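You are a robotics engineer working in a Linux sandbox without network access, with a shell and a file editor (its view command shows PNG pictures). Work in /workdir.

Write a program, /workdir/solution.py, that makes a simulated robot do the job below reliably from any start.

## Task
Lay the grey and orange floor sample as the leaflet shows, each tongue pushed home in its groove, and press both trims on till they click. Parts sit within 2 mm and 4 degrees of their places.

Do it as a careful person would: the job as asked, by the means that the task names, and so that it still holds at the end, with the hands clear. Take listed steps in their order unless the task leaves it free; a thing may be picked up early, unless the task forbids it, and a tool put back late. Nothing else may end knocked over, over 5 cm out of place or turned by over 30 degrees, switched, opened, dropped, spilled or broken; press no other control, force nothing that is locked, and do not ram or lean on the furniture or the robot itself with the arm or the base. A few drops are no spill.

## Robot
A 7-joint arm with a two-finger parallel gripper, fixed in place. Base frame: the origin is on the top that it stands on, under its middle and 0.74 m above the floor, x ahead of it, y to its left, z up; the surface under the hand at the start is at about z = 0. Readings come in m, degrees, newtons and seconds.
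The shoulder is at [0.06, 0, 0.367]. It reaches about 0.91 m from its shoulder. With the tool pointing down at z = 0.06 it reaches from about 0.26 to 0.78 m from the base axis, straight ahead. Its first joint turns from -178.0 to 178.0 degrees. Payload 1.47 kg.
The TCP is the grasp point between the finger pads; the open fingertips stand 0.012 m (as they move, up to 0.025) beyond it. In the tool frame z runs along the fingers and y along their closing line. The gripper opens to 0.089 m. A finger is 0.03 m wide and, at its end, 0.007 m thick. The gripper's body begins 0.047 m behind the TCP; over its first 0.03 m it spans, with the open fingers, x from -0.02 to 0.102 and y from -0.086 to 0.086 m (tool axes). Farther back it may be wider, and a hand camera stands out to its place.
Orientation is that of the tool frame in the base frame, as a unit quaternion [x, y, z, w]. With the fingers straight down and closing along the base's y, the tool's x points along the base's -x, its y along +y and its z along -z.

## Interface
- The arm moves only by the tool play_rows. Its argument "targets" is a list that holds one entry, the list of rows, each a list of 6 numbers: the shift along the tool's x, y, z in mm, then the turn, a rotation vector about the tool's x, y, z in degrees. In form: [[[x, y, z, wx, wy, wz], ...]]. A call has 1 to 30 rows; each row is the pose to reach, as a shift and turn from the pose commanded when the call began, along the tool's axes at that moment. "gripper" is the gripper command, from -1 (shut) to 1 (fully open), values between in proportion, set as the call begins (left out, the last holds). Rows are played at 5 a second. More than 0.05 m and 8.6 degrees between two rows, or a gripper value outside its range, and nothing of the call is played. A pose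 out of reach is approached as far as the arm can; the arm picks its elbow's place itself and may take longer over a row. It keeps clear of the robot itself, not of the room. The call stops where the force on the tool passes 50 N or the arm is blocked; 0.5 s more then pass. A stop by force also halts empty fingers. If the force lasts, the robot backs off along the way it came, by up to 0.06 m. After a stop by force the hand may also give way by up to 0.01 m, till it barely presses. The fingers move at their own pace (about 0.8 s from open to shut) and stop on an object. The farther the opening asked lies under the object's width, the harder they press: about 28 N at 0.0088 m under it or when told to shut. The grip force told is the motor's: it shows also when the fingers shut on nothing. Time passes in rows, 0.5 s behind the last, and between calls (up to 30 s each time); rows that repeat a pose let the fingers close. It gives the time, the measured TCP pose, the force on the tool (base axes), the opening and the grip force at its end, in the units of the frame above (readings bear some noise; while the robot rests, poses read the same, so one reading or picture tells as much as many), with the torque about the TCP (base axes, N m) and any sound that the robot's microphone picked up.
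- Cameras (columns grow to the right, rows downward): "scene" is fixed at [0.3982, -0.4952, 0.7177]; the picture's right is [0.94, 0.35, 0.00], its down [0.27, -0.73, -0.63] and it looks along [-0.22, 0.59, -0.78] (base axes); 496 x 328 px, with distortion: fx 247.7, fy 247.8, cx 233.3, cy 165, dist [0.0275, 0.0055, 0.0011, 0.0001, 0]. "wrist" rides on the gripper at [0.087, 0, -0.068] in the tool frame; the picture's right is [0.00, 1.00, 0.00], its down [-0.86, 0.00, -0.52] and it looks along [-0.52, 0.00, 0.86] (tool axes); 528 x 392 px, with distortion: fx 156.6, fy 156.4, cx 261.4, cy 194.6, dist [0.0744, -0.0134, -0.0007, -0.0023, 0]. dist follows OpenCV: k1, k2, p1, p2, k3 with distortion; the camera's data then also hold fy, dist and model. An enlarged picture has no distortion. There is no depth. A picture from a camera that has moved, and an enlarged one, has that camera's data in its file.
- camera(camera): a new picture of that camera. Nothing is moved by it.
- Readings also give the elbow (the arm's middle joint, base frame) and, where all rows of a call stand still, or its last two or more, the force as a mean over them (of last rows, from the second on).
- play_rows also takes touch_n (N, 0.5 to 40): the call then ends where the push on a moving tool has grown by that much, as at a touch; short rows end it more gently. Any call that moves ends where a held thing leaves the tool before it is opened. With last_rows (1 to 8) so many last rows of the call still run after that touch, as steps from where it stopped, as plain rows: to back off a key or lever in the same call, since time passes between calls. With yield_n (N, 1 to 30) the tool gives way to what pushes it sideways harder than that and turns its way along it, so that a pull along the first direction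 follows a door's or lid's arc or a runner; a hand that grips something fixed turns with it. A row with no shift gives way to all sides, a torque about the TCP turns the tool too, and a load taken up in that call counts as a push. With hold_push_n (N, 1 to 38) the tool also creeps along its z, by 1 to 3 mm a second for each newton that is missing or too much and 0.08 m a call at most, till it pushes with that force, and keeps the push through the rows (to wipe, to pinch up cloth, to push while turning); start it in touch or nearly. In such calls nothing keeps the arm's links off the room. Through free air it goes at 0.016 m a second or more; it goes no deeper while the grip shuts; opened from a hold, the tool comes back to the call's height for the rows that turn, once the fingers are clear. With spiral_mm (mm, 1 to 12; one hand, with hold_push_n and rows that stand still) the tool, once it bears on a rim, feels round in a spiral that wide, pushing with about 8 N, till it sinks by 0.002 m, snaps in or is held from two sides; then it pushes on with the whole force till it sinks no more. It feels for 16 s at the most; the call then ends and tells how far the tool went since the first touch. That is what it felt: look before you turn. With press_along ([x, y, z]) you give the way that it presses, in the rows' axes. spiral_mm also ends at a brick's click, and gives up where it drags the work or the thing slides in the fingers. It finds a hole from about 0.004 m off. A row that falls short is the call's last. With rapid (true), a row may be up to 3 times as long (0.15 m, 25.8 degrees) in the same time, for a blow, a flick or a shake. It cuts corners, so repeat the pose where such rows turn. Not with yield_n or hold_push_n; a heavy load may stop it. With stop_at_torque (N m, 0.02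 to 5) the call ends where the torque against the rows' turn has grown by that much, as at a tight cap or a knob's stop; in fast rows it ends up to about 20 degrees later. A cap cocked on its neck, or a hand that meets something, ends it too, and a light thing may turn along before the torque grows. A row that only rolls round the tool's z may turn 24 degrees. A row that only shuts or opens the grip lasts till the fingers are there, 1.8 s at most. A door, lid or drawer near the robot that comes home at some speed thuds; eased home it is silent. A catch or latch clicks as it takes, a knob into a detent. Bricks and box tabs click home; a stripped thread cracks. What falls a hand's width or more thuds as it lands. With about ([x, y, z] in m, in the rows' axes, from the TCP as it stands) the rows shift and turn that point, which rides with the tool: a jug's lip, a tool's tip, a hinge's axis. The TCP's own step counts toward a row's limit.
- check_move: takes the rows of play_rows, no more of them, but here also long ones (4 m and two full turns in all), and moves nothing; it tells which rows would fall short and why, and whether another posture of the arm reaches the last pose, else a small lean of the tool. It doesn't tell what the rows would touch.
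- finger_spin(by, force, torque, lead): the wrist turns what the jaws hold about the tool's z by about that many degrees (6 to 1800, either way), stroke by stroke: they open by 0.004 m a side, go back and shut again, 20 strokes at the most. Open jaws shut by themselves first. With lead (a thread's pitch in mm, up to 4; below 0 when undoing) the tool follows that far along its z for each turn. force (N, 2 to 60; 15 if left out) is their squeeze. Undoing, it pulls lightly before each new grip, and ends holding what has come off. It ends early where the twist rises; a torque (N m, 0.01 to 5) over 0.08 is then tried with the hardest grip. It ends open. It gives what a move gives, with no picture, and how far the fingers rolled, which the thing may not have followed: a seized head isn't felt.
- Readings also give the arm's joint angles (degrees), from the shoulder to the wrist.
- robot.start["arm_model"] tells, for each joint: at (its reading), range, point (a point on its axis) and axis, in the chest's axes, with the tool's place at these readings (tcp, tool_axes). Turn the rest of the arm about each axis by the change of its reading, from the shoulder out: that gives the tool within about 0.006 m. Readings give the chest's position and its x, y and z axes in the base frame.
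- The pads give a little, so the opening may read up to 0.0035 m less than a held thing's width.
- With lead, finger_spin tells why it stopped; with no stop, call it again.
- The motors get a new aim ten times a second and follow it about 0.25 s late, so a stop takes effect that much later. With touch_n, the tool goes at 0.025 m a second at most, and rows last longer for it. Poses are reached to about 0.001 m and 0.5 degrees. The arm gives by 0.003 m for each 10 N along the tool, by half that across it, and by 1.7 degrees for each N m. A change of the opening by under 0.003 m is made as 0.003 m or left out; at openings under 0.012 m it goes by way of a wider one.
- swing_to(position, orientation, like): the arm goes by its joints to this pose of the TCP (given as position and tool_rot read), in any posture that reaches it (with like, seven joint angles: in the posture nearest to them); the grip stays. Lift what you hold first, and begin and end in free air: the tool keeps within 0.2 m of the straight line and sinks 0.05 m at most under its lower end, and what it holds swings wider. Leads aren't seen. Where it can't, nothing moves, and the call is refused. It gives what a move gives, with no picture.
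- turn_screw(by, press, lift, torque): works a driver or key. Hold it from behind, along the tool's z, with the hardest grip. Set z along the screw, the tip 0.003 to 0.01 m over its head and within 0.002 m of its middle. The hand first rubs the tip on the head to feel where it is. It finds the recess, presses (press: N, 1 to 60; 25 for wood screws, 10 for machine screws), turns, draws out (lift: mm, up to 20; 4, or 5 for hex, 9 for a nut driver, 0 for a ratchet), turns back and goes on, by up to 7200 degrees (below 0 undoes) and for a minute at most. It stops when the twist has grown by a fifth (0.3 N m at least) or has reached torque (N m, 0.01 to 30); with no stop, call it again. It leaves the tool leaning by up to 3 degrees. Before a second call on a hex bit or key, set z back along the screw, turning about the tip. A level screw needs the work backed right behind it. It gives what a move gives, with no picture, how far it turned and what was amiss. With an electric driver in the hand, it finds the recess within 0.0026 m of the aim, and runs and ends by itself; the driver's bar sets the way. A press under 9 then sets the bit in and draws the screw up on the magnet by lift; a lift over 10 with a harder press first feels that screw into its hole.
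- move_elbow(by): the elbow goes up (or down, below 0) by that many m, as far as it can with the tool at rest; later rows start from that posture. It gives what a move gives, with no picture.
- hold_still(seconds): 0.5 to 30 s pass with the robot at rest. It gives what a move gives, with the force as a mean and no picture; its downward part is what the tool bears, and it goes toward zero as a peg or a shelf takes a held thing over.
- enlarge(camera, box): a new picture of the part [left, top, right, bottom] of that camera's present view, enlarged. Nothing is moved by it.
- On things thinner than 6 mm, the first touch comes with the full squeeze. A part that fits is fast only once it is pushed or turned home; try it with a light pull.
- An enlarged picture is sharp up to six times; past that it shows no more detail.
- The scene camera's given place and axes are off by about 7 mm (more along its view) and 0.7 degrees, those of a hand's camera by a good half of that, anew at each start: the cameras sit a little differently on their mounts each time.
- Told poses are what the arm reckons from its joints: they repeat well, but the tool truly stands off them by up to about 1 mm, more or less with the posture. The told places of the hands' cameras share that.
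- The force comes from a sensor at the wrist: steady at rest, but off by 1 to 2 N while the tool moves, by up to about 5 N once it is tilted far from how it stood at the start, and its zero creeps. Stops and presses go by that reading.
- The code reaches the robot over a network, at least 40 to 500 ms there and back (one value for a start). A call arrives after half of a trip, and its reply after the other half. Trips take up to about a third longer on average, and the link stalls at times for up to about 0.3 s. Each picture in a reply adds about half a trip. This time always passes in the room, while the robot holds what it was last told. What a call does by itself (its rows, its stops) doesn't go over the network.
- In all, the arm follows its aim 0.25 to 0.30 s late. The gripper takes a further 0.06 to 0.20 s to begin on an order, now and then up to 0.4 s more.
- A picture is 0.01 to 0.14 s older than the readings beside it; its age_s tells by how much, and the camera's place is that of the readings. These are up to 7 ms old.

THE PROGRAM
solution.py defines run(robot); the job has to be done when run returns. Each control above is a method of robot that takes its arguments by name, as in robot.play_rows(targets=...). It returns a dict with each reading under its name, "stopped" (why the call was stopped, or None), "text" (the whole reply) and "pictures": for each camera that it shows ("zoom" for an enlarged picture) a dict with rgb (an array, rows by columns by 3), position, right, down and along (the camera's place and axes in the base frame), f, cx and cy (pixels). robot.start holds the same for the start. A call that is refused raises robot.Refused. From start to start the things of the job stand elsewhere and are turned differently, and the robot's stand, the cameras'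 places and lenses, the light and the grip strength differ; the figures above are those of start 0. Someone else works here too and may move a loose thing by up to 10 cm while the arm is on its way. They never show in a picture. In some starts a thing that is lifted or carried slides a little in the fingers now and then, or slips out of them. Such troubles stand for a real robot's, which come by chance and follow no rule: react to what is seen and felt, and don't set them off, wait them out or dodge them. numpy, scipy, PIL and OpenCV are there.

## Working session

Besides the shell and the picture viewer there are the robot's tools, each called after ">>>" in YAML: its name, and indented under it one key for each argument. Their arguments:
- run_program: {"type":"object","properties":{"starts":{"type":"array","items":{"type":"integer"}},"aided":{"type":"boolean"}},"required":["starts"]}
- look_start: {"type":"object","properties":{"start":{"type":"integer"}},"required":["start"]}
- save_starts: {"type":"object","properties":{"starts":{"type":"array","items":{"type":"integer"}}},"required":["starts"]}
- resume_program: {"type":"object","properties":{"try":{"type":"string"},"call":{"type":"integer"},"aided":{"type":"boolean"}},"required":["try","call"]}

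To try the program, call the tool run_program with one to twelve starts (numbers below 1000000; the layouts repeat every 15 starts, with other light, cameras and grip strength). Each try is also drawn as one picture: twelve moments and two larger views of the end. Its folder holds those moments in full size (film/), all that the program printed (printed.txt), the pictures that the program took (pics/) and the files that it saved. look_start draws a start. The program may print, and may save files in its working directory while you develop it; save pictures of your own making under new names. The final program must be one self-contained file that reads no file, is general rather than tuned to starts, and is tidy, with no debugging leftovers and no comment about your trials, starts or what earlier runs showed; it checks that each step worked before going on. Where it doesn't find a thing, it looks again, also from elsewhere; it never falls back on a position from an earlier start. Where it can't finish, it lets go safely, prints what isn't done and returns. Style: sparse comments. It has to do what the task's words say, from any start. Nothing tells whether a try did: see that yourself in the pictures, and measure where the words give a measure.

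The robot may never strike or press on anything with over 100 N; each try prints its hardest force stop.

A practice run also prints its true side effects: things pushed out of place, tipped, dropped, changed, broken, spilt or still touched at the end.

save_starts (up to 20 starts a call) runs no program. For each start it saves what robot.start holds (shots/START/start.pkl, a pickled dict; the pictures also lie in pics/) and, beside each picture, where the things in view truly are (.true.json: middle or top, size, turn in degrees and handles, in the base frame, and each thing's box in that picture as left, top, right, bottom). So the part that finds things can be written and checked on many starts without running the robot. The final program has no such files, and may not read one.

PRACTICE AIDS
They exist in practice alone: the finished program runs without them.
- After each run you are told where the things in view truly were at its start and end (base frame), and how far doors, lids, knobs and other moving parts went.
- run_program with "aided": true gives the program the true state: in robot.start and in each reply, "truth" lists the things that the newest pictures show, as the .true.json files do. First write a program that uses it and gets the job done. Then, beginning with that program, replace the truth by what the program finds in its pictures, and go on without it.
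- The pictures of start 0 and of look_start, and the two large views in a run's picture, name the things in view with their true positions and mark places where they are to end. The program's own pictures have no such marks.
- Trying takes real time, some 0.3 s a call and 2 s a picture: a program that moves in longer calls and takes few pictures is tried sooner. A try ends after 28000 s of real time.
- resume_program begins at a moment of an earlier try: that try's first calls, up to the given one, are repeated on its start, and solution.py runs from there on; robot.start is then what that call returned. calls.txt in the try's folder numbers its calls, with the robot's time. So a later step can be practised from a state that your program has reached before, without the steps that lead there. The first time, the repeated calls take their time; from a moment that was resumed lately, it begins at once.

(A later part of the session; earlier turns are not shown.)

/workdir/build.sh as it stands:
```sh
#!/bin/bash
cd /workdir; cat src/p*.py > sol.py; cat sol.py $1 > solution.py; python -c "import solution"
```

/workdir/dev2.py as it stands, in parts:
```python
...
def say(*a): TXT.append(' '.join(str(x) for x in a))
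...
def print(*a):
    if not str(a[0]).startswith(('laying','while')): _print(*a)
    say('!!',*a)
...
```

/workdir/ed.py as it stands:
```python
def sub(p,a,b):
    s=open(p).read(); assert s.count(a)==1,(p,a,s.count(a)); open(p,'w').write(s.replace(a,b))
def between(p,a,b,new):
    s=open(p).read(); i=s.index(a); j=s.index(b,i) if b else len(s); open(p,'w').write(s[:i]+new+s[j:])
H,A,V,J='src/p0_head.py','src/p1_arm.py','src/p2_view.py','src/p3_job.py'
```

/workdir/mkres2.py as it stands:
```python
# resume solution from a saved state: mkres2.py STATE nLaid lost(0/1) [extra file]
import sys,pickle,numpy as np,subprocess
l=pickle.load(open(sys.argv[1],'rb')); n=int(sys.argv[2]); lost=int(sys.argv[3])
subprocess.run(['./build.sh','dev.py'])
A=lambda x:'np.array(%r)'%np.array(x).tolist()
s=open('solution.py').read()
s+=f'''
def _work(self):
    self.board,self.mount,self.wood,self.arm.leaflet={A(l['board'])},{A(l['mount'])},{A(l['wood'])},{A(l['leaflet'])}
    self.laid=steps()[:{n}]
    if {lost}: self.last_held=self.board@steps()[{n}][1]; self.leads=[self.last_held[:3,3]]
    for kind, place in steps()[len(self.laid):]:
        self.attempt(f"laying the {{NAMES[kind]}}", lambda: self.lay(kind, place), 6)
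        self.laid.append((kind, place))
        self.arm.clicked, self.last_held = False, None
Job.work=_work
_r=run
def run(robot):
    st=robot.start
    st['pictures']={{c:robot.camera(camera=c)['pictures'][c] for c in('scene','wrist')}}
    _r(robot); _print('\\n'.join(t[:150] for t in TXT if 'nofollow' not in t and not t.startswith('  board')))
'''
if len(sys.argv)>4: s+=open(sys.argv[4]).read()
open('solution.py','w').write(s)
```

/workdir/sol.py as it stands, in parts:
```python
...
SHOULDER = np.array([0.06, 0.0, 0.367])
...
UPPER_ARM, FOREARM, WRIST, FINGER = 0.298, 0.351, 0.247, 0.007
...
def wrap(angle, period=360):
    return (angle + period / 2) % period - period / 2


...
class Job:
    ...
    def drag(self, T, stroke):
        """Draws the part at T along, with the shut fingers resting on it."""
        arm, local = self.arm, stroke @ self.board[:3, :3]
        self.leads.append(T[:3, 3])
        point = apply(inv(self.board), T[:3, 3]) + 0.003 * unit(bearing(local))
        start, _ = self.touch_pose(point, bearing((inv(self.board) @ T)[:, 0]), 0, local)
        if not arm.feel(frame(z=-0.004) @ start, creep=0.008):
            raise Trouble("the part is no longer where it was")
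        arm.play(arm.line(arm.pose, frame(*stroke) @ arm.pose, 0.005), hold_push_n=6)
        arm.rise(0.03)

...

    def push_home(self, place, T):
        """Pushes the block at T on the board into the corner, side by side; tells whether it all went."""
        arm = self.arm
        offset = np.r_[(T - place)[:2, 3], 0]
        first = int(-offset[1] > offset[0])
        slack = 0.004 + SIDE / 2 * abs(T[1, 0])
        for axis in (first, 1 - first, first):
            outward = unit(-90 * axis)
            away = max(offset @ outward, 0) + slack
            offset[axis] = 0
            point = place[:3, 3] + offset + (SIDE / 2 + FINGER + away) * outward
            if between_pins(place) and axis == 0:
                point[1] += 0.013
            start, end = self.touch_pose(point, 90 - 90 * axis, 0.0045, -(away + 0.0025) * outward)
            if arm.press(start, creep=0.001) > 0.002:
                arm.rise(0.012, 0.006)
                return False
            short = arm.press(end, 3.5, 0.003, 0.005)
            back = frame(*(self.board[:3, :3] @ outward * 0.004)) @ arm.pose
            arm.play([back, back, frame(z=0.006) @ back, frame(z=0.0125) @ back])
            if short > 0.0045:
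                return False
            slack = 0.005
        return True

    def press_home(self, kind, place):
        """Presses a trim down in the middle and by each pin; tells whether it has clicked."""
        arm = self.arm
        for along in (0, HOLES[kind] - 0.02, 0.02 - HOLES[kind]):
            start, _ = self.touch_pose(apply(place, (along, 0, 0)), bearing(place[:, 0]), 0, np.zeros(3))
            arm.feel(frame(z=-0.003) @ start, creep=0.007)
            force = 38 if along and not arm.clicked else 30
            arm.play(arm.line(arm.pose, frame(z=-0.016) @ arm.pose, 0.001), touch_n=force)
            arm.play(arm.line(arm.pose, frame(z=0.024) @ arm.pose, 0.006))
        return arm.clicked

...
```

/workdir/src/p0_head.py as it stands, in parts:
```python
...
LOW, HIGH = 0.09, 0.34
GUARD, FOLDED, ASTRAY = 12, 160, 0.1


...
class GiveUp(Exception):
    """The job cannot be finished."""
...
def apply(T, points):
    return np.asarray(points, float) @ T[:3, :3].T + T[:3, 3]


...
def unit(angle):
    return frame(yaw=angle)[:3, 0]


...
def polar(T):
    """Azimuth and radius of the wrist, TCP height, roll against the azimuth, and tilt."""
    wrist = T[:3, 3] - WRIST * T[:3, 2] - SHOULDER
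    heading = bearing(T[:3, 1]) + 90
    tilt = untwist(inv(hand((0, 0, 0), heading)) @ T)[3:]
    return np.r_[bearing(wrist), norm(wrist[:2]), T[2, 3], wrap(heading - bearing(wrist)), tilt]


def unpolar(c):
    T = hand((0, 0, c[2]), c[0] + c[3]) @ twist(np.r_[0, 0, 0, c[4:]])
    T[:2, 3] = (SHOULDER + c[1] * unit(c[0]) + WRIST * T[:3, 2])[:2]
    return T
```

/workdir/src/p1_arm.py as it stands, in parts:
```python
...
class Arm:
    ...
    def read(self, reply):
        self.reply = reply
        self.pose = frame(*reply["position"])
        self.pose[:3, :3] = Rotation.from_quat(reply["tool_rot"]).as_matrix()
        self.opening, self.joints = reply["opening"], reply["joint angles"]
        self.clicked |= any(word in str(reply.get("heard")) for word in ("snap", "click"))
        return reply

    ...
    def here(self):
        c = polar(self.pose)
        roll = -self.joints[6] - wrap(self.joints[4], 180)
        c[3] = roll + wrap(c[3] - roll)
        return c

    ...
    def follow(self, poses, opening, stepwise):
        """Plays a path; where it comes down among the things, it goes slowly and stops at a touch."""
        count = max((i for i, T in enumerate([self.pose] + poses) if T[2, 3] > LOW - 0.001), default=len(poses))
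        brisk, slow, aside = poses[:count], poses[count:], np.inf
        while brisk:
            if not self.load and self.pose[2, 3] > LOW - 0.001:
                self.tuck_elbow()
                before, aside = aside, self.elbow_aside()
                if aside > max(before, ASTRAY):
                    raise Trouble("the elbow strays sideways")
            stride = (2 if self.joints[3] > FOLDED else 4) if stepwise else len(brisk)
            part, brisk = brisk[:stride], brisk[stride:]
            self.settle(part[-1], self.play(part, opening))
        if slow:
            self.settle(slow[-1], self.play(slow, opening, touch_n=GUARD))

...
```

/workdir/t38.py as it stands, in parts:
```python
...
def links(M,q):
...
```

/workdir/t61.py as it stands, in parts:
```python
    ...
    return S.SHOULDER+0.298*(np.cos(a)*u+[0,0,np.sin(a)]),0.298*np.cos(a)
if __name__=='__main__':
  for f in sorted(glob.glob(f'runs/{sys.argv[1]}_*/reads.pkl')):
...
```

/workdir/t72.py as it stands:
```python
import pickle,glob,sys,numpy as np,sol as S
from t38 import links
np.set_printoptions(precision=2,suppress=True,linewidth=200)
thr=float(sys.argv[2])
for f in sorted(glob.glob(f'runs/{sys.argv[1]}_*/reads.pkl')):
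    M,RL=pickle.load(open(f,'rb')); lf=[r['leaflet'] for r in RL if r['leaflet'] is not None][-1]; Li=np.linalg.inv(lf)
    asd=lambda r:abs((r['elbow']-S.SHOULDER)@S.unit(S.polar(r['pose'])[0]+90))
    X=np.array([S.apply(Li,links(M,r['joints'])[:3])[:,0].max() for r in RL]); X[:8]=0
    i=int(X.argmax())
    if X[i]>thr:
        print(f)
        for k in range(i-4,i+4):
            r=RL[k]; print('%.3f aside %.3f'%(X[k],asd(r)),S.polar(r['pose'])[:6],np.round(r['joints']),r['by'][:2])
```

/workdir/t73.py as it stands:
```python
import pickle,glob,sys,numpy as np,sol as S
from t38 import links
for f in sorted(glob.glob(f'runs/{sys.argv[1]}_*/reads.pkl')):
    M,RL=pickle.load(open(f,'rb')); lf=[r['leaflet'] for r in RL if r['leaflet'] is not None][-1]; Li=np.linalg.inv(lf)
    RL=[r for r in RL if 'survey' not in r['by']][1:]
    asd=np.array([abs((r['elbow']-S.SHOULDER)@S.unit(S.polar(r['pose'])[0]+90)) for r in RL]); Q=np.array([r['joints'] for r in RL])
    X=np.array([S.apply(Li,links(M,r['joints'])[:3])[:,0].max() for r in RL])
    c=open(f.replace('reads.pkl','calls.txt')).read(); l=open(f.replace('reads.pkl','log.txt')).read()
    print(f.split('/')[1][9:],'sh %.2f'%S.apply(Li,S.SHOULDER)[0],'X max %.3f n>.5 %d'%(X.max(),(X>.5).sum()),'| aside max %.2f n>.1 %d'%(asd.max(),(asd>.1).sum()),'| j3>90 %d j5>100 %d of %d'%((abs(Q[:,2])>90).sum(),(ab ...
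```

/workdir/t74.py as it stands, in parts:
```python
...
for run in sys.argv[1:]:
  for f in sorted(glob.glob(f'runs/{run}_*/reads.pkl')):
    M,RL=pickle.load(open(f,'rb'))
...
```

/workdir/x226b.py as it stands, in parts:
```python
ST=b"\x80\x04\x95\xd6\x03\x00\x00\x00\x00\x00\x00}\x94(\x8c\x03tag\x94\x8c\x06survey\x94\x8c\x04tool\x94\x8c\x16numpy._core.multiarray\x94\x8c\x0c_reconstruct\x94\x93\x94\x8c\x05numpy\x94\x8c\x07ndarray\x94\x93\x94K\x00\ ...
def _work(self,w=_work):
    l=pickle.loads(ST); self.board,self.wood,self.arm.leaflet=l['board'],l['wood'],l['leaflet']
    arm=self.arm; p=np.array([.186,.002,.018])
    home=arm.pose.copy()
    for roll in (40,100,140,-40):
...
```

>>> resume_program:
  try: "052_start226"
  call: 160

```text
start 226: the program ran to its end; ended at 307 s after 188 calls; force stops 0; side effects: none; picture: runs/057_start226/film.png
truly, at the start (base frame, m): sample board middle [0.276, 0.337, 0.017], turned -80.0 degrees; orange floor block middle [0.189, 0.102, 0.011], turned -90.0 degrees; orange floor block middle [0.185, 0.002, 0.011], turned 0.0 degrees; grey floor block middle [0.189, 0.682, 0.011], turned -90.0 degrees; grey floor block middle [0.189, 0.582, 0.011], turned -90.0 degrees; orange floor block middle [0.282, 0.098, 0.011], turned 180.0 degrees; orange floor block middle [0.35, 0.004, 0.011], turned -149.0 degrees; grey floor block middle [0.286, 0.708, 0.011], turned -32.0 degrees; grey floor block middle [0.282, 0.582, 0.011], turned -90.0 degrees; orange floor block middle [0.375, 0.098, 0.011], turned 180.0 degrees; long edge trim middle [0.35, 0.63, 0.011], turned -90.0 degrees; short edge trim middle [0.402, 0.63, 0.011], turned 0.0 degrees; teal t-shirt middle [0.569, -0.089, 0.035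], its own corners (two of the hem, then the upper outer ends) [[0.593, -0.149, 0.001], [0.546, -0.098, 0.001], [0.58, 0.017, 0.001], [0.608, -0.064, 0.001]], the middle of its top edge [0.59, -0.073, 0.077], 17% lying open; block tray middle [0.28, 0.05, 0.006], turned -90.0 degrees; floor sample leaflet middle [0.555, 0.356, 0.133], turned -91.0 degrees
truly, at the end (base frame, m): sample board middle [0.276, 0.337, 0.017], turned -80.0 degrees; orange floor block middle [0.189, 0.102, 0.011], turned -90.0 degrees; orange floor block middle [0.186, 0.002, 0.011], turned -3.0 degrees; grey floor block middle [0.189, 0.682, 0.011], turned -90.0 degrees; grey floor block middle [0.189, 0.582, 0.011], turned -90.0 degrees; orange floor block middle [0.282, 0.098, 0.011], turned 180.0 degrees; orange floor block middle [0.35, 0.004, 0.011], turned -149.0 degrees; grey floor block middle [0.286, 0.708, 0.011], turned -32.0 degrees; grey floor block middle [0.282, 0.582, 0.011], turned -90.0 degrees; orange floor block middle [0.375, 0.098, 0.011], turned 180.0 degrees; long edge trim middle [0.35, 0.63, 0.011], turned -90.0 degrees; short edge trim middle [0.402, 0.63, 0.011], turned 0.0 degrees; block tray middle [0.28, 0.05, 0.006], turned -90.0 degrees; floor sample leaflet middle [0.555, 0.356, 0.133], turned -91.0 degrees; teal t-shirt middle [0.569, -0.089, 0.035], its own corners (two of the hem, then the upper outer ends) [[0.593, -0.149, 0.001], [0.546, -0.098, 0.001], [0.58, 0.017, 0.001], [0.608, -0.064, 0.001]], the middle of its top edge [0.59, -0.073, 0.077], 17% lying open
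truly, parts that move: polisher switch turns from -24 (shut) to 24 (open) degrees: -24 at the start, -24 to -24 on the way, -24 at the end
Stopped: motion test only. Not done: orange block, orange block, grey block, grey block, orange block, orange block, grey block, grey block, orange block, short trim, long trim.
cpu 3
at 40 [  43.84    0.23    0.11 -148.93    0.46   29.69    0.12] [ 19. -11.  21. 175. -20.  42. 162.]
back [  32.37    0.42    0.29 -167.43    0.12   30.02    0.03] [ 15.  -7.  17. 129.  -5.  87. 168.]
    unwind [ 20.  -1.  13. 107.   0.  73.   0.]
at 100 [-22.61   0.24   0.12 157.89  -0.22  14.88  -0.03] [ -10.  -19.  -13.  176.    3.   37. -160.]
    unwind [  3.  -1.   8. 108.   0.  73.  -0.]
back [  32.49    0.41    0.29 -167.45    0.08   29.76    0.02] [  5.  -8.  26. 129.  -4.  86. 167.]
    unwind [ 12.  -1.  20. 108.   0.  73.  -0.]
at 140 [-22.47   0.23   0.12 157.52   0.02  14.79   0.  ] [ -15.  -19.   -6.  176.    7.   37. -161.]
    unwind [ -1.  -1.  12. 107.   0.  73.  -0.]
back [  32.49    0.42    0.29 -167.44   -0.01   29.99   -0.  ] [  2.  -8.  29. 129.  -4.  87. 166.]
at -40 [  43.46    0.23    0.11 -148.6     0.01   29.94    0.  ] [ 23. -10.  16. 174. -22.  42. 163.]
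back [  32.47    0.42    0.29 -167.74    0.18   30.04    0.05] [ 19.  -7.  13. 129.  -5.  87. 168.]
!! Stopped: motion test only. Not done: orange block, orange block, grey block, grey block, orange block, orange block, grey block, grey block, orange
```

```bash
cd /workdir && cat > x226.py <<'EOF'
def _work(self,w=_work):
    l=pickle.loads(ST); self.board,self.wood,self.arm.leaflet=l['board'],l['wood'],l['leaflet']
    arm=self.arm; a=arm.here(); b=np.array([-30,.235,.125,150,0,30,0.])
    for p,q in ((a,b),(b,a),(a,np.r_[10,.24,.14,100,0,30,0]),(np.r_[10,.24,.14,100,0,30,0],np.r_[30,.25,.12,-120,0,25,0])):
        try: arm.follow([unpolar(p+(q-p)*(i+1)/40) for i in range(40)],None,True); say('at',arm.here(),np.round(arm.joints))
        except Trouble as e: say('!!',e,arm.here(),np.round(arm.joints)); break
    raise GiveUp('motion test only')
Job.work=_work
EOF
python - <<'EOF'
s=open('x226.py').read(); open('x226b.py','w').write('ST=%r\n'%open('v/st226.pkl','rb').read()+s)
EOF
python mkres2.py v/st226.pkl 0 0 x226b.py
```

```text
(no output)
```

>>> resume_program:
  try: "052_start226"
  call: 160

```text
start 226: the program ran to its end; ended at 259 s after 80 calls; force stops 0; side effects: none; picture: runs/058_start226/film.png
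truly, at the start (base frame, m): sample board middle [0.276, 0.337, 0.017], turned -80.0 degrees; orange floor block middle [0.189, 0.102, 0.011], turned -90.0 degrees; orange floor block middle [0.185, 0.002, 0.011], turned 0.0 degrees; grey floor block middle [0.189, 0.682, 0.011], turned -90.0 degrees; grey floor block middle [0.189, 0.582, 0.011], turned -90.0 degrees; orange floor block middle [0.282, 0.098, 0.011], turned 180.0 degrees; orange floor block middle [0.35, 0.004, 0.011], turned -149.0 degrees; grey floor block middle [0.286, 0.708, 0.011], turned -32.0 degrees; grey floor block middle [0.282, 0.582, 0.011], turned -90.0 degrees; orange floor block middle [0.375, 0.098, 0.011], turned 180.0 degrees; long edge trim middle [0.35, 0.63, 0.011], turned -90.0 degrees; short edge trim middle [0.402, 0.63, 0.011], turned 0.0 degrees; teal t-shirt middle [0.569, -0.089, 0.035], its own corners (two of the hem, then the upper outer ends) [[0.593, -0.149, 0.001], [0.546, -0.098, 0.001], [0.58, 0.017, 0.001], [0.608, -0.064, 0.001]], the middle of its top edge [0.59, -0.073, 0.077], 17% lying open; block tray middle [0.28, 0.05, 0.006], turned -90.0 degrees; floor sample leaflet middle [0.555, 0.356, 0.133], turned -91.0 degrees
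truly, at the end (base frame, m): sample board middle [0.276, 0.337, 0.017], turned -80.0 degrees; orange floor block middle [0.189, 0.102, 0.011], turned -90.0 degrees; orange floor block middle [0.186, 0.002, 0.011], turned -3.0 degrees; grey floor block middle [0.189, 0.682, 0.011], turned -90.0 degrees; grey floor block middle [0.189, 0.582, 0.011], turned -90.0 degrees; orange floor block middle [0.282, 0.098, 0.011], turned 180.0 degrees; orange floor block middle [0.35, 0.004, 0.011], turned -149.0 degrees; grey floor block middle [0.286, 0.708, 0.011], turned -32.0 degrees; grey floor block middle [0.282, 0.582, 0.011], turned -90.0 degrees; orange floor block middle [0.375, 0.098, 0.011], turned 180.0 degrees; long edge trim middle [0.35, 0.63, 0.011], turned -90.0 degrees; short edge trim middle [0.402, 0.63, 0.011], turned 0.0 degrees; block tray middle [0.28, 0.05, 0.006], turned -90.0 degrees; floor sample leaflet middle [0.555, 0.356, 0.133], turned -91.0 degrees; teal t-shirt middle [0.569, -0.089, 0.035], its own corners (two of the hem, then the upper outer ends) [[0.593, -0.149, 0.001], [0.546, -0.098, 0.001], [0.58, 0.017, 0.001], [0.608, -0.064, 0.001]], the middle of its top edge [0.59, -0.073, 0.077], 17% lying open
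truly, parts that move: polisher switch turns from -24 (shut) to 24 (open) degrees: -24 at the start, -24 to -24 on the way, -24 at the end
Stopped: motion test only. Not done: orange block, orange block, grey block, grey block, orange block, orange block, grey block, grey block, orange block, short trim, long trim.
cpu 1
at [-30.2    0.23   0.12 150.07   0.02  30.11   0.01] [  -8.  -17.  -21.  174.   13.   48. -158.]
at [  32.41    0.42    0.29 -167.47   -0.03   30.11   -0.01] [  5.  -7.  27. 129.  -4.  87. 167.]
!! the elbow strays sideways [14.34  0.27  0.17 46.79 -0.09 30.25 -0.02] [-86.  23.  98. 167. -12.  -4. -41.]
!! Stopped: motion test only. Not done: orange block, orange block, grey block, grey block, orange block, orange block, grey block, grey block, orange
```

```bash
cd /workdir && python t73.py 057; python t73.py 058; python t72.py 058 0.3 | cut -c1-150
```

```text
226 sh 0.36 X max 0.422 n>.5 0 | aside max 0.05 n>.1 0 | j3>90 0 j5>100 0 of 103 | me 2 sw 11 unw 4 blocked 0 noway 0 short 0 stray 0 t 307
226 sh 0.36 X max 0.485 n>.5 0 | aside max 0.19 n>.1 8 | j3>90 9 j5>100 0 of 78 | me 6 sw 19 unw 0 blocked 0 noway 0 short 0 stray 1 t 259
runs/058_start226/reads.pkl
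0.435 aside 0.061 [-5.04  0.31  0.19 23.04  0.05 30.05] [ 76. -12. -80. 161.  -2.  -6. -23.] ['play', 'follow']
0.431 aside 0.058 [-4.8   0.31  0.19 22.58 -0.33 29.88] [ 76. -12. -80. 160.  -1.  -6. -23.] ['play', 'settle']
0.431 aside 0.058 [-4.75  0.31  0.19 22.53 -0.33 29.88] [ 76. -12. -80. 160.  -1.  -6. -23.] ['swing', 'tuck_elbow']
0.483 aside 0.098 [-8.05  0.3   0.18 38.62 -0.15 29.99] [ 74. -20. -83. 163.  -9.  -3. -34.] ['play', 'follow']
0.485 aside 0.099 [-8.31  0.3   0.18 39.41 -0.06 30.07] [ 74. -20. -83. 162.  -9.  -3. -34.] ['play', 'settle']
0.467 aside 0.089 [-8.23  0.3   0.18 39.2  -0.03 30.05] [ 74. -19. -77. 162.  16.  -3. -54.] ['swing', 'tuck_elbow']
0.466 aside 0.089 [-8.14  0.3   0.18 39.19 -0.16 30.02] [ 74. -19. -77. 162.  16.  -3. -53.] ['swing', 'tuck_elbow']
0.373 aside 0.000 [-8.19  0.3   0.18 39.16 -0.   29.95] [  27.   -4.  -21.  154.   78.   11. -100.] ['tuck_elbow', 'follow']
```

```bash
cd /workdir && python - <<'EOF'
import pickle,numpy as np,sol as S
np.set_printoptions(precision=2,suppress=True,linewidth=200)
M,RL=pickle.load(open('runs/058_start226/reads.pkl','rb'))
for r in RL[-22:]:
    print('%.3f'%((r['elbow']-S.SHOULDER)@S.unit(S.polar(r['pose'])[0]+90)),S.polar(r['pose'])[:6],np.round(r['joints']),r['by'][:2],r['clock'])
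EOF
```

```text
0.035 [  25.99    0.4     0.28 -136.      0.19   29.83] [-14. -12.  38. 136. -16.  74. 139.] ['play', 'settle'] 234.4
0.018 [  26.06    0.4     0.28 -135.91    0.15   29.84] [  3. -10.  22. 136. -18.  75. 142.] ['swing', 'tuck_elbow'] 235.6
0.017 [  32.41    0.42    0.29 -167.47   -0.03   30.11] [  5.  -7.  27. 129.  -4.  87. 167.] ['play', 'follow'] 237.1
0.020 [  29.85    0.4     0.28 -140.89   -0.12   29.88] [  4. -10.  24. 135. -16.  77. 145.] ['play', 'follow'] 238.5
0.021 [  30.06    0.4     0.28 -140.55   -0.01   29.89] [  4. -10.  24. 135. -16.  77. 145.] ['play', 'settle'] 239.3
0.021 [  28.21    0.38    0.26 -114.06    0.13   30.26] [  4. -11.  21. 141. -28.  63. 126.] ['play', 'follow'] 240.8
0.022 [  27.89    0.38    0.26 -113.8     0.25   29.85] [  4. -12.  21. 142. -27.  62. 125.] ['play', 'settle'] 241.6
0.017 [ 25.58   0.36   0.25 -87.5    0.12  29.95] [  2. -11.  17. 146. -38.  46. 109.] ['play', 'follow'] 243.0
0.017 [ 25.46   0.36   0.25 -86.89  -0.29  29.7 ] [  3. -11.  17. 146. -37.  46. 108.] ['play', 'settle'] 243.9
0.010 [ 23.74   0.35   0.23 -60.87  -0.12  30.25] [  1.  -9.  14. 150. -49.  29.  94.] ['play', 'follow'] 245.3
0.010 [ 23.56   0.34   0.23 -60.63   0.09  30.18] [  1.  -9.  14. 150. -49.  29.  94.] ['play', 'settle'] 246.1
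-0.000 [ 21.19   0.33   0.22 -33.7   -0.1   29.98] [ -1.  -5.  10. 151. -59.  12.  79.] ['play', 'follow'] 247.7
0.000 [ 21.25   0.33   0.22 -33.84   0.04  29.97] [ -1.  -6.  11. 151. -59.  12.  78.] ['play', 'settle'] 248.5
-0.010 [18.89  0.31  0.2  -6.97  0.11 30.21] [ -2.  -1.   8. 152. -69.  -4.  64.] ['play', 'follow'] 249.9
-0.060 [16.09  0.3   0.19 20.68  0.72 29.81] [-86.  11.  96. 162. -25.  -8.  -3.] ['play', 'follow'] 252.2
-0.049 [17.    0.29  0.19 19.25 -0.35 30.15] [-85.   9.  96. 162. -24. -10.  -2.] ['play', 'settle'] 253.2
-0.087 [15.84  0.28  0.18 33.23 -0.29 29.92] [-83.  16.  92. 164. -31.  -7. -12.] ['play', 'follow'] 254.3
-0.090 [15.56  0.28  0.18 32.86  0.24 29.7 ] [-83.  17.  92. 164. -31.  -6. -11.] ['play', 'settle'] 255.1
-0.089 [15.58  0.28  0.18 32.84  0.24 29.7 ] [-83.  17.  92. 164. -31.  -6. -11.] ['tuck_elbow', 'follow'] 256.0
-0.126 [14.47  0.27  0.17 46.73 -0.21 30.18] [-84.  24.  89. 166. -38.  -3. -21.] ['play', 'follow'] 257.2
-0.125 [14.34  0.27  0.17 46.79 -0.09 30.25] [-84.  24.  89. 165. -38.  -3. -21.] ['swing', 'tuck_elbow'] 258.0
-0.116 [14.34  0.27  0.17 46.79 -0.09 30.25] [-86.  23.  98. 167. -12.  -4. -41.] ['tuck_elbow', 'follow'] 259.4
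```

```bash
cd /workdir && python - <<'EOF'
import pickle,numpy as np,sol as S
np.set_printoptions(precision=2,suppress=True,linewidth=200)
M,RL=pickle.load(open('runs/058_start226/reads.pkl','rb'))
A=[((r['elbow']-S.SHOULDER)@S.unit(S.polar(r['pose'])[0]+90)) for r in RL]; i=int(np.argmax(np.abs(A)))
for r,a in list(zip(RL,A))[i-6:i+8]:
    print('%.3f'%a,S.polar(r['pose'])[:6],np.round(r['joints']),r['by'][:2],r['clock'])
EOF
```

```text
0.010 [-5.19  0.31  0.19 23.2   0.07 29.94] [ 15.  -2.  -6. 151.  80.   5. -88.] ['play', 'follow'] 211.1
0.010 [-5.02  0.31  0.19 23.14  0.04 29.94] [ 15.  -2.  -6. 151.  80.   4. -88.] ['play', 'settle'] 211.9
0.134 [ 1.29  0.33  0.21 -9.28 -0.1  30.23] [-83. -26.  94. 147.  83.  13. -54.] ['play', 'follow'] 214.9
0.134 [ 1.27  0.33  0.21 -8.68 -0.17 29.76] [-83. -26.  93. 148.  82.  14. -53.] ['play', 'settle'] 215.7
0.060 [ 1.38  0.33  0.21 -8.77 -0.17 29.73] [-81. -10.  92. 152.  56.  -0. -35.] ['tuck_elbow', 'follow'] 217.0
0.187 [  7.39   0.34   0.23 -40.47   0.14  30.21] [-78. -39.  89. 148.  58.  19.  -3.] ['play', 'follow'] 218.4
0.187 [  7.37   0.34   0.23 -40.32   0.07  30.08] [-78. -39.  89. 148.  58.  19.  -3.] ['play', 'settle'] 219.2
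0.130 [  7.54   0.34   0.23 -40.51  -0.    30.22] [-75. -26.  84. 152.  29.  10.  19.] ['swing', 'tuck_elbow'] 220.7
0.092 [  7.55   0.34   0.23 -40.52  -0.    30.22] [-71. -19.  74. 153.  -2.   8.  42.] ['swing', 'tuck_elbow'] 222.2
0.066 [  7.54   0.34   0.23 -40.51  -0.    30.22] [-66. -15.  66. 152. -23.   9.  57.] ['swing', 'tuck_elbow'] 223.4
0.042 [  7.46   0.34   0.23 -40.43  -0.    30.22] [-58. -11.  56. 151. -38.  11.  68.] ['swing', 'tuck_elbow'] 224.5
0.079 [ 13.72   0.36   0.24 -72.33   0.13  29.85] [-53. -18.  59. 148. -23.  30.  84.] ['play', 'follow'] 225.9
0.078 [ 13.69   0.36   0.24 -72.26  -0.28  30.05] [-53. -18.  60. 148. -24.  30.  85.] ['play', 'settle'] 226.7
0.053 [ 13.7    0.36   0.24 -72.27  -0.28  30.05] [-44. -14.  50. 147. -32.  33.  91.] ['swing', 'tuck_elbow'] 227.8
```

```bash
cd /workdir && cat > t75.py <<'EOF'
import pickle,glob,sys,numpy as np,sol as S,collections
from sol import *
np.set_printoptions(precision=2,suppress=True,linewidth=200)
def kink(T):
    c=polar(T); u=unit(c[0]); inward=-u+T[:3,2]*(u@T[:3,2]); j=T[:3,3]-WRIST*T[:3,2]+.076*inward/norm(inward)-SHOULDER
    a,h=j@u,j[2]; sp=np.hypot(a,h)
    drop=np.degrees(np.arccos(np.clip((FOREARM**2+sp**2-UPPER_ARM**2)/(2*FOREARM*sp),-1,1))-np.arctan2(h,a))+12.75
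    f=np.cos(np.radians(drop))*u-[0,0,np.sin(np.radians(drop))]
    return np.degrees(np.arccos(np.clip(f@T[:3,2],-1,1)))
if __name__=='__main__':
  C=collections.Counter(); D=[]
  for run in sys.argv[1:]:
    for f in sorted(glob.glob(f'runs/{run}_*/reads.pkl')):
        M,RL=pickle.load(open(f,'rb')); ev=[]
        for p,r in zip(RL,RL[1:]):
            a,b=polar(p['pose']),polar(r['pose']); b[3]=a[3]+(-(r['joints'][6]+wrap(r['joints'][4],180))+(p['joints'][6]+wrap(p['joints'][4],180))); b[3]+=wrap(polar(r['pose'])[3]-b[3])
            k=min(kink(unpolar(a+(b-a)*t)) for t in np.linspace(0,1,1+int(abs(b[3]-a[3])/10)+1))
            D.append((kink(r['pose']),r['joints'][5],r['joints'][4],r['joints'][2]))
            by=[x for x in r['by'] if x in('hover','pick','bring','touch_pose','survey','unwind','lower','push_home','press_home')]
            jump=np.abs(np.subtract(r['joints'],p['joints']))[[2,4]]
            if k<15 and (abs(b[3]-a[3])>5 or norm(a[1:3]-b[1:3])>.02): ev.append((by[0] if by else '',int(k),int(jump[0]),int(jump[1])))
        print(f.split('/')[1],ev)
  D=np.array(D); m=(abs(D[:,2])<30)&(abs(D[:,3])<30); print('model err',np.percentile(D[m,0]-abs(D[m,1]),[1,50,99]))
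EOF
python t75.py 042 040 | cut -c1-330
```

```text
042_start117 [('pick', 12, 0, 16), ('pick', 2, 32, 39), ('pick', 11, 8, 2), ('pick', 8, 4, 0), ('pick', 0, 26, 51), ('pick', 2, 32, 14), ('bring', 2, 9, 9), ('bring', 4, 4, 5), ('bring', 5, 5, 5), ('bring', 7, 7, 8), ('bring', 8, 5, 4), ('bring', 11, 5, 5), ('bring', 13, 3, 3), ('', 9, 0, 0), ('touch_pose', 11, 0, 0), ('touch_po
042_start118 [('pick', 14, 37, 33), ('bring', 14, 44, 64), ('', 12, 2, 4), ('touch_pose', 13, 2, 13), ('touch_pose', 13, 0, 5), ('touch_pose', 14, 0, 15), ('touch_pose', 14, 0, 5), ('touch_pose', 11, 5, 4), ('touch_pose', 7, 10, 1), ('touch_pose', 8, 0, 3), ('pick', 14, 2, 12), ('pick', 8, 8, 14), ('pick', 4, 25, 24), ('touch_po
042_start119 [('pick', 14, 10, 5), ('pick', 9, 8, 0), ('pick', 0, 17, 31), ('pick', 2, 22, 6), ('bring', 2, 17, 14), ('', 9, 6, 5), ('touch_pose', 8, 3, 3), ('touch_pose', 10, 5, 6), ('touch_pose', 12, 4, 7), ('touch_pose', 13, 5, 7), ('touch_pose', 13, 4, 6), ('touch_pose', 11, 4, 6), ('touch_pose', 11, 5, 6), ('touch_pose', 9,
042_start121 [('pick', 11, 14, 18), ('bring', 10, 35, 3), ('touch_pose', 7, 19, 2), ('touch_pose', 6, 14, 7), ('touch_pose', 14, 6, 6), ('touch_pose', 14, 5, 7), ('touch_pose', 14, 1, 1), ('touch_pose', 11, 3, 7), ('touch_pose', 6, 9, 4), ('touch_pose', 4, 11, 5), ('touch_pose', 4, 8, 3), ('hover', 6, 3, 3), ('pick', 13, 8, 5), 
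042_start122 [('pick', 11, 1, 5), ('hover', 14, 7, 3), ('pick', 13, 0, 20), ('pick', 2, 29, 41), ('pick', 14, 7, 1), ('pick', 10, 5, 8), ('pick', 1, 17, 29), ('pick', 4, 30, 8), ('bring', 4, 25, 26), ('bring', 8, 29, 20), ('touch_pose', 10, 6, 4), ('touch_pose', 9, 10, 6), ('touch_pose', 9, 6, 7), ('touch_pose', 14, 4, 7), ('tou
042_start125 [('pick', 13, 33, 41), ('pick', 4, 24, 42), ('pick', 9, 7, 8), ('pick', 1, 1, 0), ('pick', 4, 0, 0), ('bring', 4, 29, 37), ('bring', 12, 11, 9), ('', 12, 5, 0), ('touch_pose', 7, 7, 1), ('touch_pose', 8, 10, 6), ('touch_pose', 9, 8, 6), ('touch_pose', 12, 4, 7), ('touch_pose', 11, 5, 7), ('touch_pose', 8, 9, 5), ('t
042_start126 [('pick', 8, 11, 1), ('pick', 0, 28, 47), ('pick', 2, 35, 14), ('bring', 2, 10, 12), ('pick', 10, 9, 7), ('pick', 1, 1, 0), ('pick', 1, 0, 0), ('pick', 3, 1, 0), ('bring', 4, 3, 5), ('touch_pose', 13, 7, 6), ('touch_pose', 13, 5, 2), ('touch_pose', 14, 9, 5), ('touch_pose', 13, 5, 6), ('touch_pose', 10, 4, 2), ('tou
042_start127 [('pick', 14, 10, 16), ('touch_pose', 11, 4, 5), ('touch_pose', 10, 4, 7), ('touch_pose', 10, 5, 7), ('touch_pose', 10, 4, 8), ('touch_pose', 10, 2, 1), ('touch_pose', 9, 4, 6), ('touch_pose', 9, 5, 6), ('touch_pose', 9, 3, 8), ('touch_pose', 9, 0, 2), ('hover', 8, 7, 13), ('pick', 14, 0, 0), ('pick', 5, 2, 2), ('pi
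042_start128 [('push_home', 14, 0, 1), ('bring', 13, 37, 90), ('', 12, 1, 8), ('touch_pose', 12, 1, 16), ('touch_pose', 13, 1, 16), ('touch_pose', 13, 6, 2), ('touch_pose', 14, 5, 6), ('touch_pose', 14, 4, 7), ('touch_pose', 14, 5, 7), ('touch_pose', 14, 1, 1), ('bring', 12, 5, 7), ('', 8, 2, 2), ('touch_pose', 9, 0, 0), ('touch
042_start136 [('pick', 11, 14, 12), ('bring', 10, 36, 3), ('', 14, 4, 0), ('touch_pose', 6, 19, 0), ('touch_pose', 6, 14, 8), ('touch_pose', 14, 6, 7), ('touch_pose', 14, 5, 8), ('touch_pose', 14, 1, 1), ('touch_pose', 11, 4, 6), ('touch_pose', 6, 8, 4), ('touch_pose', 4, 13, 5), ('touch_pose', 4, 6, 3), ('hover', 6, 1, 2), ('pu
040_start105 [('touch_pose', 6, 9, 13), ('touch_pose', 4, 15, 15), ('touch_pose', 3, 12, 18), ('hover', 3, 83, 24), ('pick', 14, 2, 15), ('pick', 3, 30, 30), ('bring', 13, 5, 9), ('bring', 13, 1, 6), ('bring', 10, 1, 6), ('bring', 10, 2, 2), ('', 8, 5, 9), ('touch_pose', 9, 15, 37), ('touch_pose', 12, 10, 4), ('push_home', 6, 2,
040_start106 [('hover', 5, 93, 4), ('hover', 7, 22, 20), ('pick', 13, 2, 20), ('pick', 7, 14, 18), ('pick', 3, 35, 44), ('bring', 14, 22, 56), ('', 12, 3, 3), ('pick', 8, 31, 16), ('pick', 0, 11, 18), ('pick', 2, 19, 4), ('bring', 3, 16, 24), ('bring', 10, 37, 2), ('', 14, 4, 0), ('touch_pose', 6, 35, 8), ('touch_pose', 4, 34, 1
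040_start107 [('pick', 8, 17, 11), ('pick', 2, 12, 14), ('pick', 0, 1, 0), ('pick', 2, 6, 2), ('bring', 2, 2, 1), ('pick', 9, 26, 4), ('pick', 2, 16, 23), ('pick', 4, 25, 5), ('bring', 4, 25, 25), ('bring', 8, 37, 18), ('touch_pose', 7, 14, 2), ('touch_pose', 8, 27, 22), ('touch_pose', 8, 26, 22), ('hover', 10, 0, 6), ('', 12, 1
040_start108 [('bring', 6, 63, 33), ('pick', 9, 27, 3), ('pick', 0, 28, 55), ('pick', 3, 47, 36), ('bring', 3, 12, 9), ('pick', 11, 16, 7), ('pick', 2, 12, 17), ('pick', 5, 20, 9), ('bring', 6, 0, 1), ('pick', 14, 4, 14), ('pick', 9, 3, 4), ('pick', 2, 5, 3), ('bring', 11, 0, 2), ('pick', 11, 4, 5), ('pick', 5, 8, 5), ('bring', 
040_start109 [('pick', 9, 21, 7), ('pick', 1, 5, 8), ('pick', 4, 8, 1), ('bring', 4, 17, 20), ('pick', 14, 3, 15), ('pick', 8, 4, 5), ('pick', 1, 6, 3), ('bring', 10, 17, 21), ('touch_pose', 12, 14, 14), ('push_home', 10, 0, 0), ('touch_pose', 14, 17, 23), ('touch_pose', 13, 17, 24), ('hover', 14, 6, 6), ('pick', 9, 8, 10), ('pi
040_start110 [('pick', 13, 4, 42), ('pick', 4, 27, 50), ('pick', 10, 18, 6), ('pick', 1, 9, 15), ('pick', 4, 15, 4), ('bring', 4, 31, 36), ('bring', 12, 17, 3), ('', 12, 3, 0), ('touch_pose', 7, 11, 0), ('touch_pose', 8, 27, 20), ('touch_pose', 8, 29, 21), ('hover', 9, 0, 4), ('pick', 11, 13, 30), ('pick', 5, 16, 20), ('hover', 
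040_start111 [('pick', 8, 30, 15), ('pick', 0, 27, 45), ('pick', 0, 13, 4), ('pick', 2, 37, 11), ('bring', 2, 9, 13), ('pick', 9, 7, 12), ('pick', 1, 6, 11), ('pick', 3, 9, 2), ('bring', 3, 0, 1), ('touch_pose', 13, 20, 23), ('touch_pose', 14, 21, 24), ('bring', 2, 33, 46), ('touch_pose', 9, 12, 11), ('touch_pose', 9, 12, 25), (
040_start112 [('pick', 14, 9, 16), ('touch_pose', 11, 3, 5), ('push_home', 7, 0, 4), ('touch_pose', 9, 15, 20), ('touch_pose', 9, 16, 20), ('hover', 9, 29, 65), ('pick', 13, 2, 12), ('pick', 7, 10, 17), ('pick', 4, 27, 24), ('bring', 14, 3, 8), ('bring', 12, 1, 5), ('bring', 10, 2, 3), ('', 9, 4, 7), ('touch_pose', 10, 4, 15), (
040_start113 [('pick', 13, 4, 47), ('pick', 6, 33, 27), ('pick', 2, 69, 18), ('bring', 7, 16, 19), ('', 6, 4, 4), ('unwind', 9, 19, 17), ('touch_pose', 14, 3, 2), ('touch_pose', 14, 17, 22), ('bring', 12, 6, 6), ('', 7, 1, 1), ('touch_pose', 9, 0, 1), ('touch_pose', 10, 15, 24), ('touch_pose', 11, 17, 22), ('hover', 11, 1, 8), (
040_start114 [('pick', 9, 30, 12), ('pick', 0, 28, 49), ('pick', 0, 20, 6), ('pick', 3, 44, 19), ('bring', 2, 12, 1), ('pick', 9, 21, 2), ('pick', 1, 13, 24), ('pick', 4, 23, 7), ('bring', 3, 19, 24), ('bring', 0, 57, 36), ('touch_pose', 14, 10, 4), ('pick', 14, 3, 32), ('pick', 9, 7, 8), ('pick', 6, 7, 5), ('pick', 2, 12, 9), (
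040_start115 [('pick', 10, 9, 15), ('pick', 3, 5, 9), ('pick', 5, 9, 3), ('bring', 5, 19, 24), ('', 0, 11, 5), ('touch_pose', 5, 2, 1), ('push_home', 2, 1, 0), ('touch_pose', 1, 13, 28), ('touch_pose', 2, 12, 27), ('hover', 6, 0, 24), ('pick', 9, 3, 1), ('pick', 3, 1, 0), ('bring', 10, 29, 34), ('bring', 10, 7, 8), ('', 5, 9, 9)
040_start116 [('pick', 9, 21, 8), ('pick', 1, 7, 14), ('pick', 4, 13, 3), ('bring', 4, 0, 3), ('pick', 14, 12, 11), ('pick', 9, 5, 6), ('pick', 4, 6, 4), ('pick', 1, 9, 5), ('bring', 10, 5, 5), ('touch_pose', 14, 19, 23), ('touch_pose', 10, 18, 25), ('touch_pose', 11, 19, 26), ('pick', 9, 6, 7), ('pick', 3, 10, 6), ('bring', 11,
model err [-3.   -0.21  5.19]
```

```bash
cd /workdir && cat > t76.py <<'EOF'
import pickle,glob,sys,numpy as np,sol as S
from t38 import links
np.set_printoptions(precision=2,suppress=True,linewidth=200)
rows=[]
for run in sys.argv[1:]:
    for f in sorted(glob.glob(f'runs/{run}_*/reads.pkl')):
        M,RL=pickle.load(open(f,'rb'))
        if RL[-1]['leaflet'] is None: continue
        Li=np.linalg.inv(RL[-1]['leaflet'])
        for r in RL:
            by=[x for x in r['by'] if x in('hover','pick','bring','touch_pose','survey','unwind','lower','push_home','press_home')]
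            if by and by[0] in('bring','lower','touch_pose','push_home','press_home') or by and by[0]=='pick' and r['pose'][2,3]<.089:
                a=(r['elbow']-S.SHOULDER)@S.unit(S.polar(r['pose'])[0]+90); X=S.apply(Li,links(M,r['joints'])[:3])[:,0].max()
                rows.append((abs(a),X,f.split('/')[1],by[0],S.polar(r['pose'])[:4],np.round(r['joints'])))
for key in(0,1):
    seen=set()
    for r in sorted(rows,key=lambda r:-r[key]):
        if r[2] not in seen and len(seen)<6: seen.add(r[2]); print('%.2f %.2f'%r[:2],*r[2:])
    print()
EOF
ls runs/*/reads.pkl | cut -c6-8 | uniq -c | tr '\n' ' '; python t76.py 028 029 030 031 032 033 034 040 042
```

```text
      1 030       1 031      12 032       1 035       6 036       1 037       1 038       1 039      12 040      10 042       4 050       6 051       4 056       1 057       1 058 0.21 0.08 040_start113 lower [ -48.97    0.38    0.05 -143.55] [ 18.  50. -58. 137.  86.  42.  85.]
0.19 0.37 042_start117 lower [ 39.07   0.43   0.04 136.8 ] [-21.  50.  55. 130. -70.  41. -89.]
0.18 0.40 042_start122 touch_pose [ -7.32   0.48   0.07 144.15] [ -62.   51.   55.  120.  -64.   45. -102.]
0.17 0.40 040_start107 touch_pose [ -7.31   0.48   0.07 144.13] [ -61.   50.   53.  120.  -62.   44. -103.]
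0.17 0.39 032_start77 touch_pose [ -7.39   0.48   0.07 144.32] [ -60.   49.   52.  121.  -61.   43. -104.]
0.15 0.37 042_start118 push_home [-50.79   0.47   0.05 138.85] [-100.   46.   47.  123.  -59.   38.  -99.]

0.06 0.44 032_start76 pick [ 0.14  0.26  0.03 30.74] [-28.  19.  12. 162. -62.  13.  16.]
0.15 0.40 040_start107 touch_pose [ -9.97   0.39   0.07 147.01] [ -69.   36.   52.  139.  -61.   32. -104.]
0.18 0.40 042_start122 touch_pose [ -7.32   0.48   0.07 144.15] [ -62.   51.   55.  120.  -64.   45. -102.]
0.02 0.40 040_start106 pick [-1.99  0.24  0.09  3.97] [ 27.  -8. -35. 174. -16.  23.   6.]
0.16 0.39 032_start77 lower [ -5.52   0.42   0.06 141.94] [-64.  41.  52. 134. -62.  35. -98.]
0.02 0.39 042_start121 pick [ 0.36  0.29  0.07 30.85] [-23.  10.  18. 164. -20.   8. -17.]
```

```bash
cd /workdir && cat > e74.py <<'EOF'
from ed import *
sub(H,'GUARD, FOLDED, ASTRAY = 12, 160, 0.1\n','GUARD, FOLDED, ASTRAY = 12, 148, 0.1\n')
sub(A,"if aside > max(before, ASTRAY):","if aside > max(before + 0.005, ASTRAY):")
sub(A,'''            stride = (2 if self.joints[3] > FOLDED else 4) if stepwise else len(brisk)
''','''            wayward = self.joints[3] > FOLDED or abs(self.joints[2]) > 60
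            stride = (2 if wayward else 4) if stepwise else len(brisk)
''')
EOF
python e74.py; cat dev.py stress.py > dev2.py && ./build.sh dev2.py; sed -n '/def follow/,/def travel_to_best/p' src/p1_arm.py
```

```text
    def follow(self, poses, opening, stepwise):
        """Plays a path; where it comes down among the things, it goes slowly and stops at a touch."""
        count = max((i for i, T in enumerate([self.pose] + poses) if T[2, 3] > LOW - 0.001), default=len(poses))
        brisk, slow, aside = poses[:count], poses[count:], np.inf
        while brisk:
            if not self.load and self.pose[2, 3] > LOW - 0.001:
                self.tuck_elbow()
                before, aside = aside, self.elbow_aside()
                if aside > max(before + 0.005, ASTRAY):
                    raise Trouble("the elbow strays sideways")
            wayward = self.joints[3] > FOLDED or abs(self.joints[2]) > 60
            stride = (2 if wayward else 4) if stepwise else len(brisk)
            part, brisk = brisk[:stride], brisk[stride:]
            self.settle(part[-1], self.play(part, opening))
        if slow:
            self.settle(slow[-1], self.play(slow, opening, touch_n=GUARD))

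    def travel_to_best(self, options, floor, opening=None):
```

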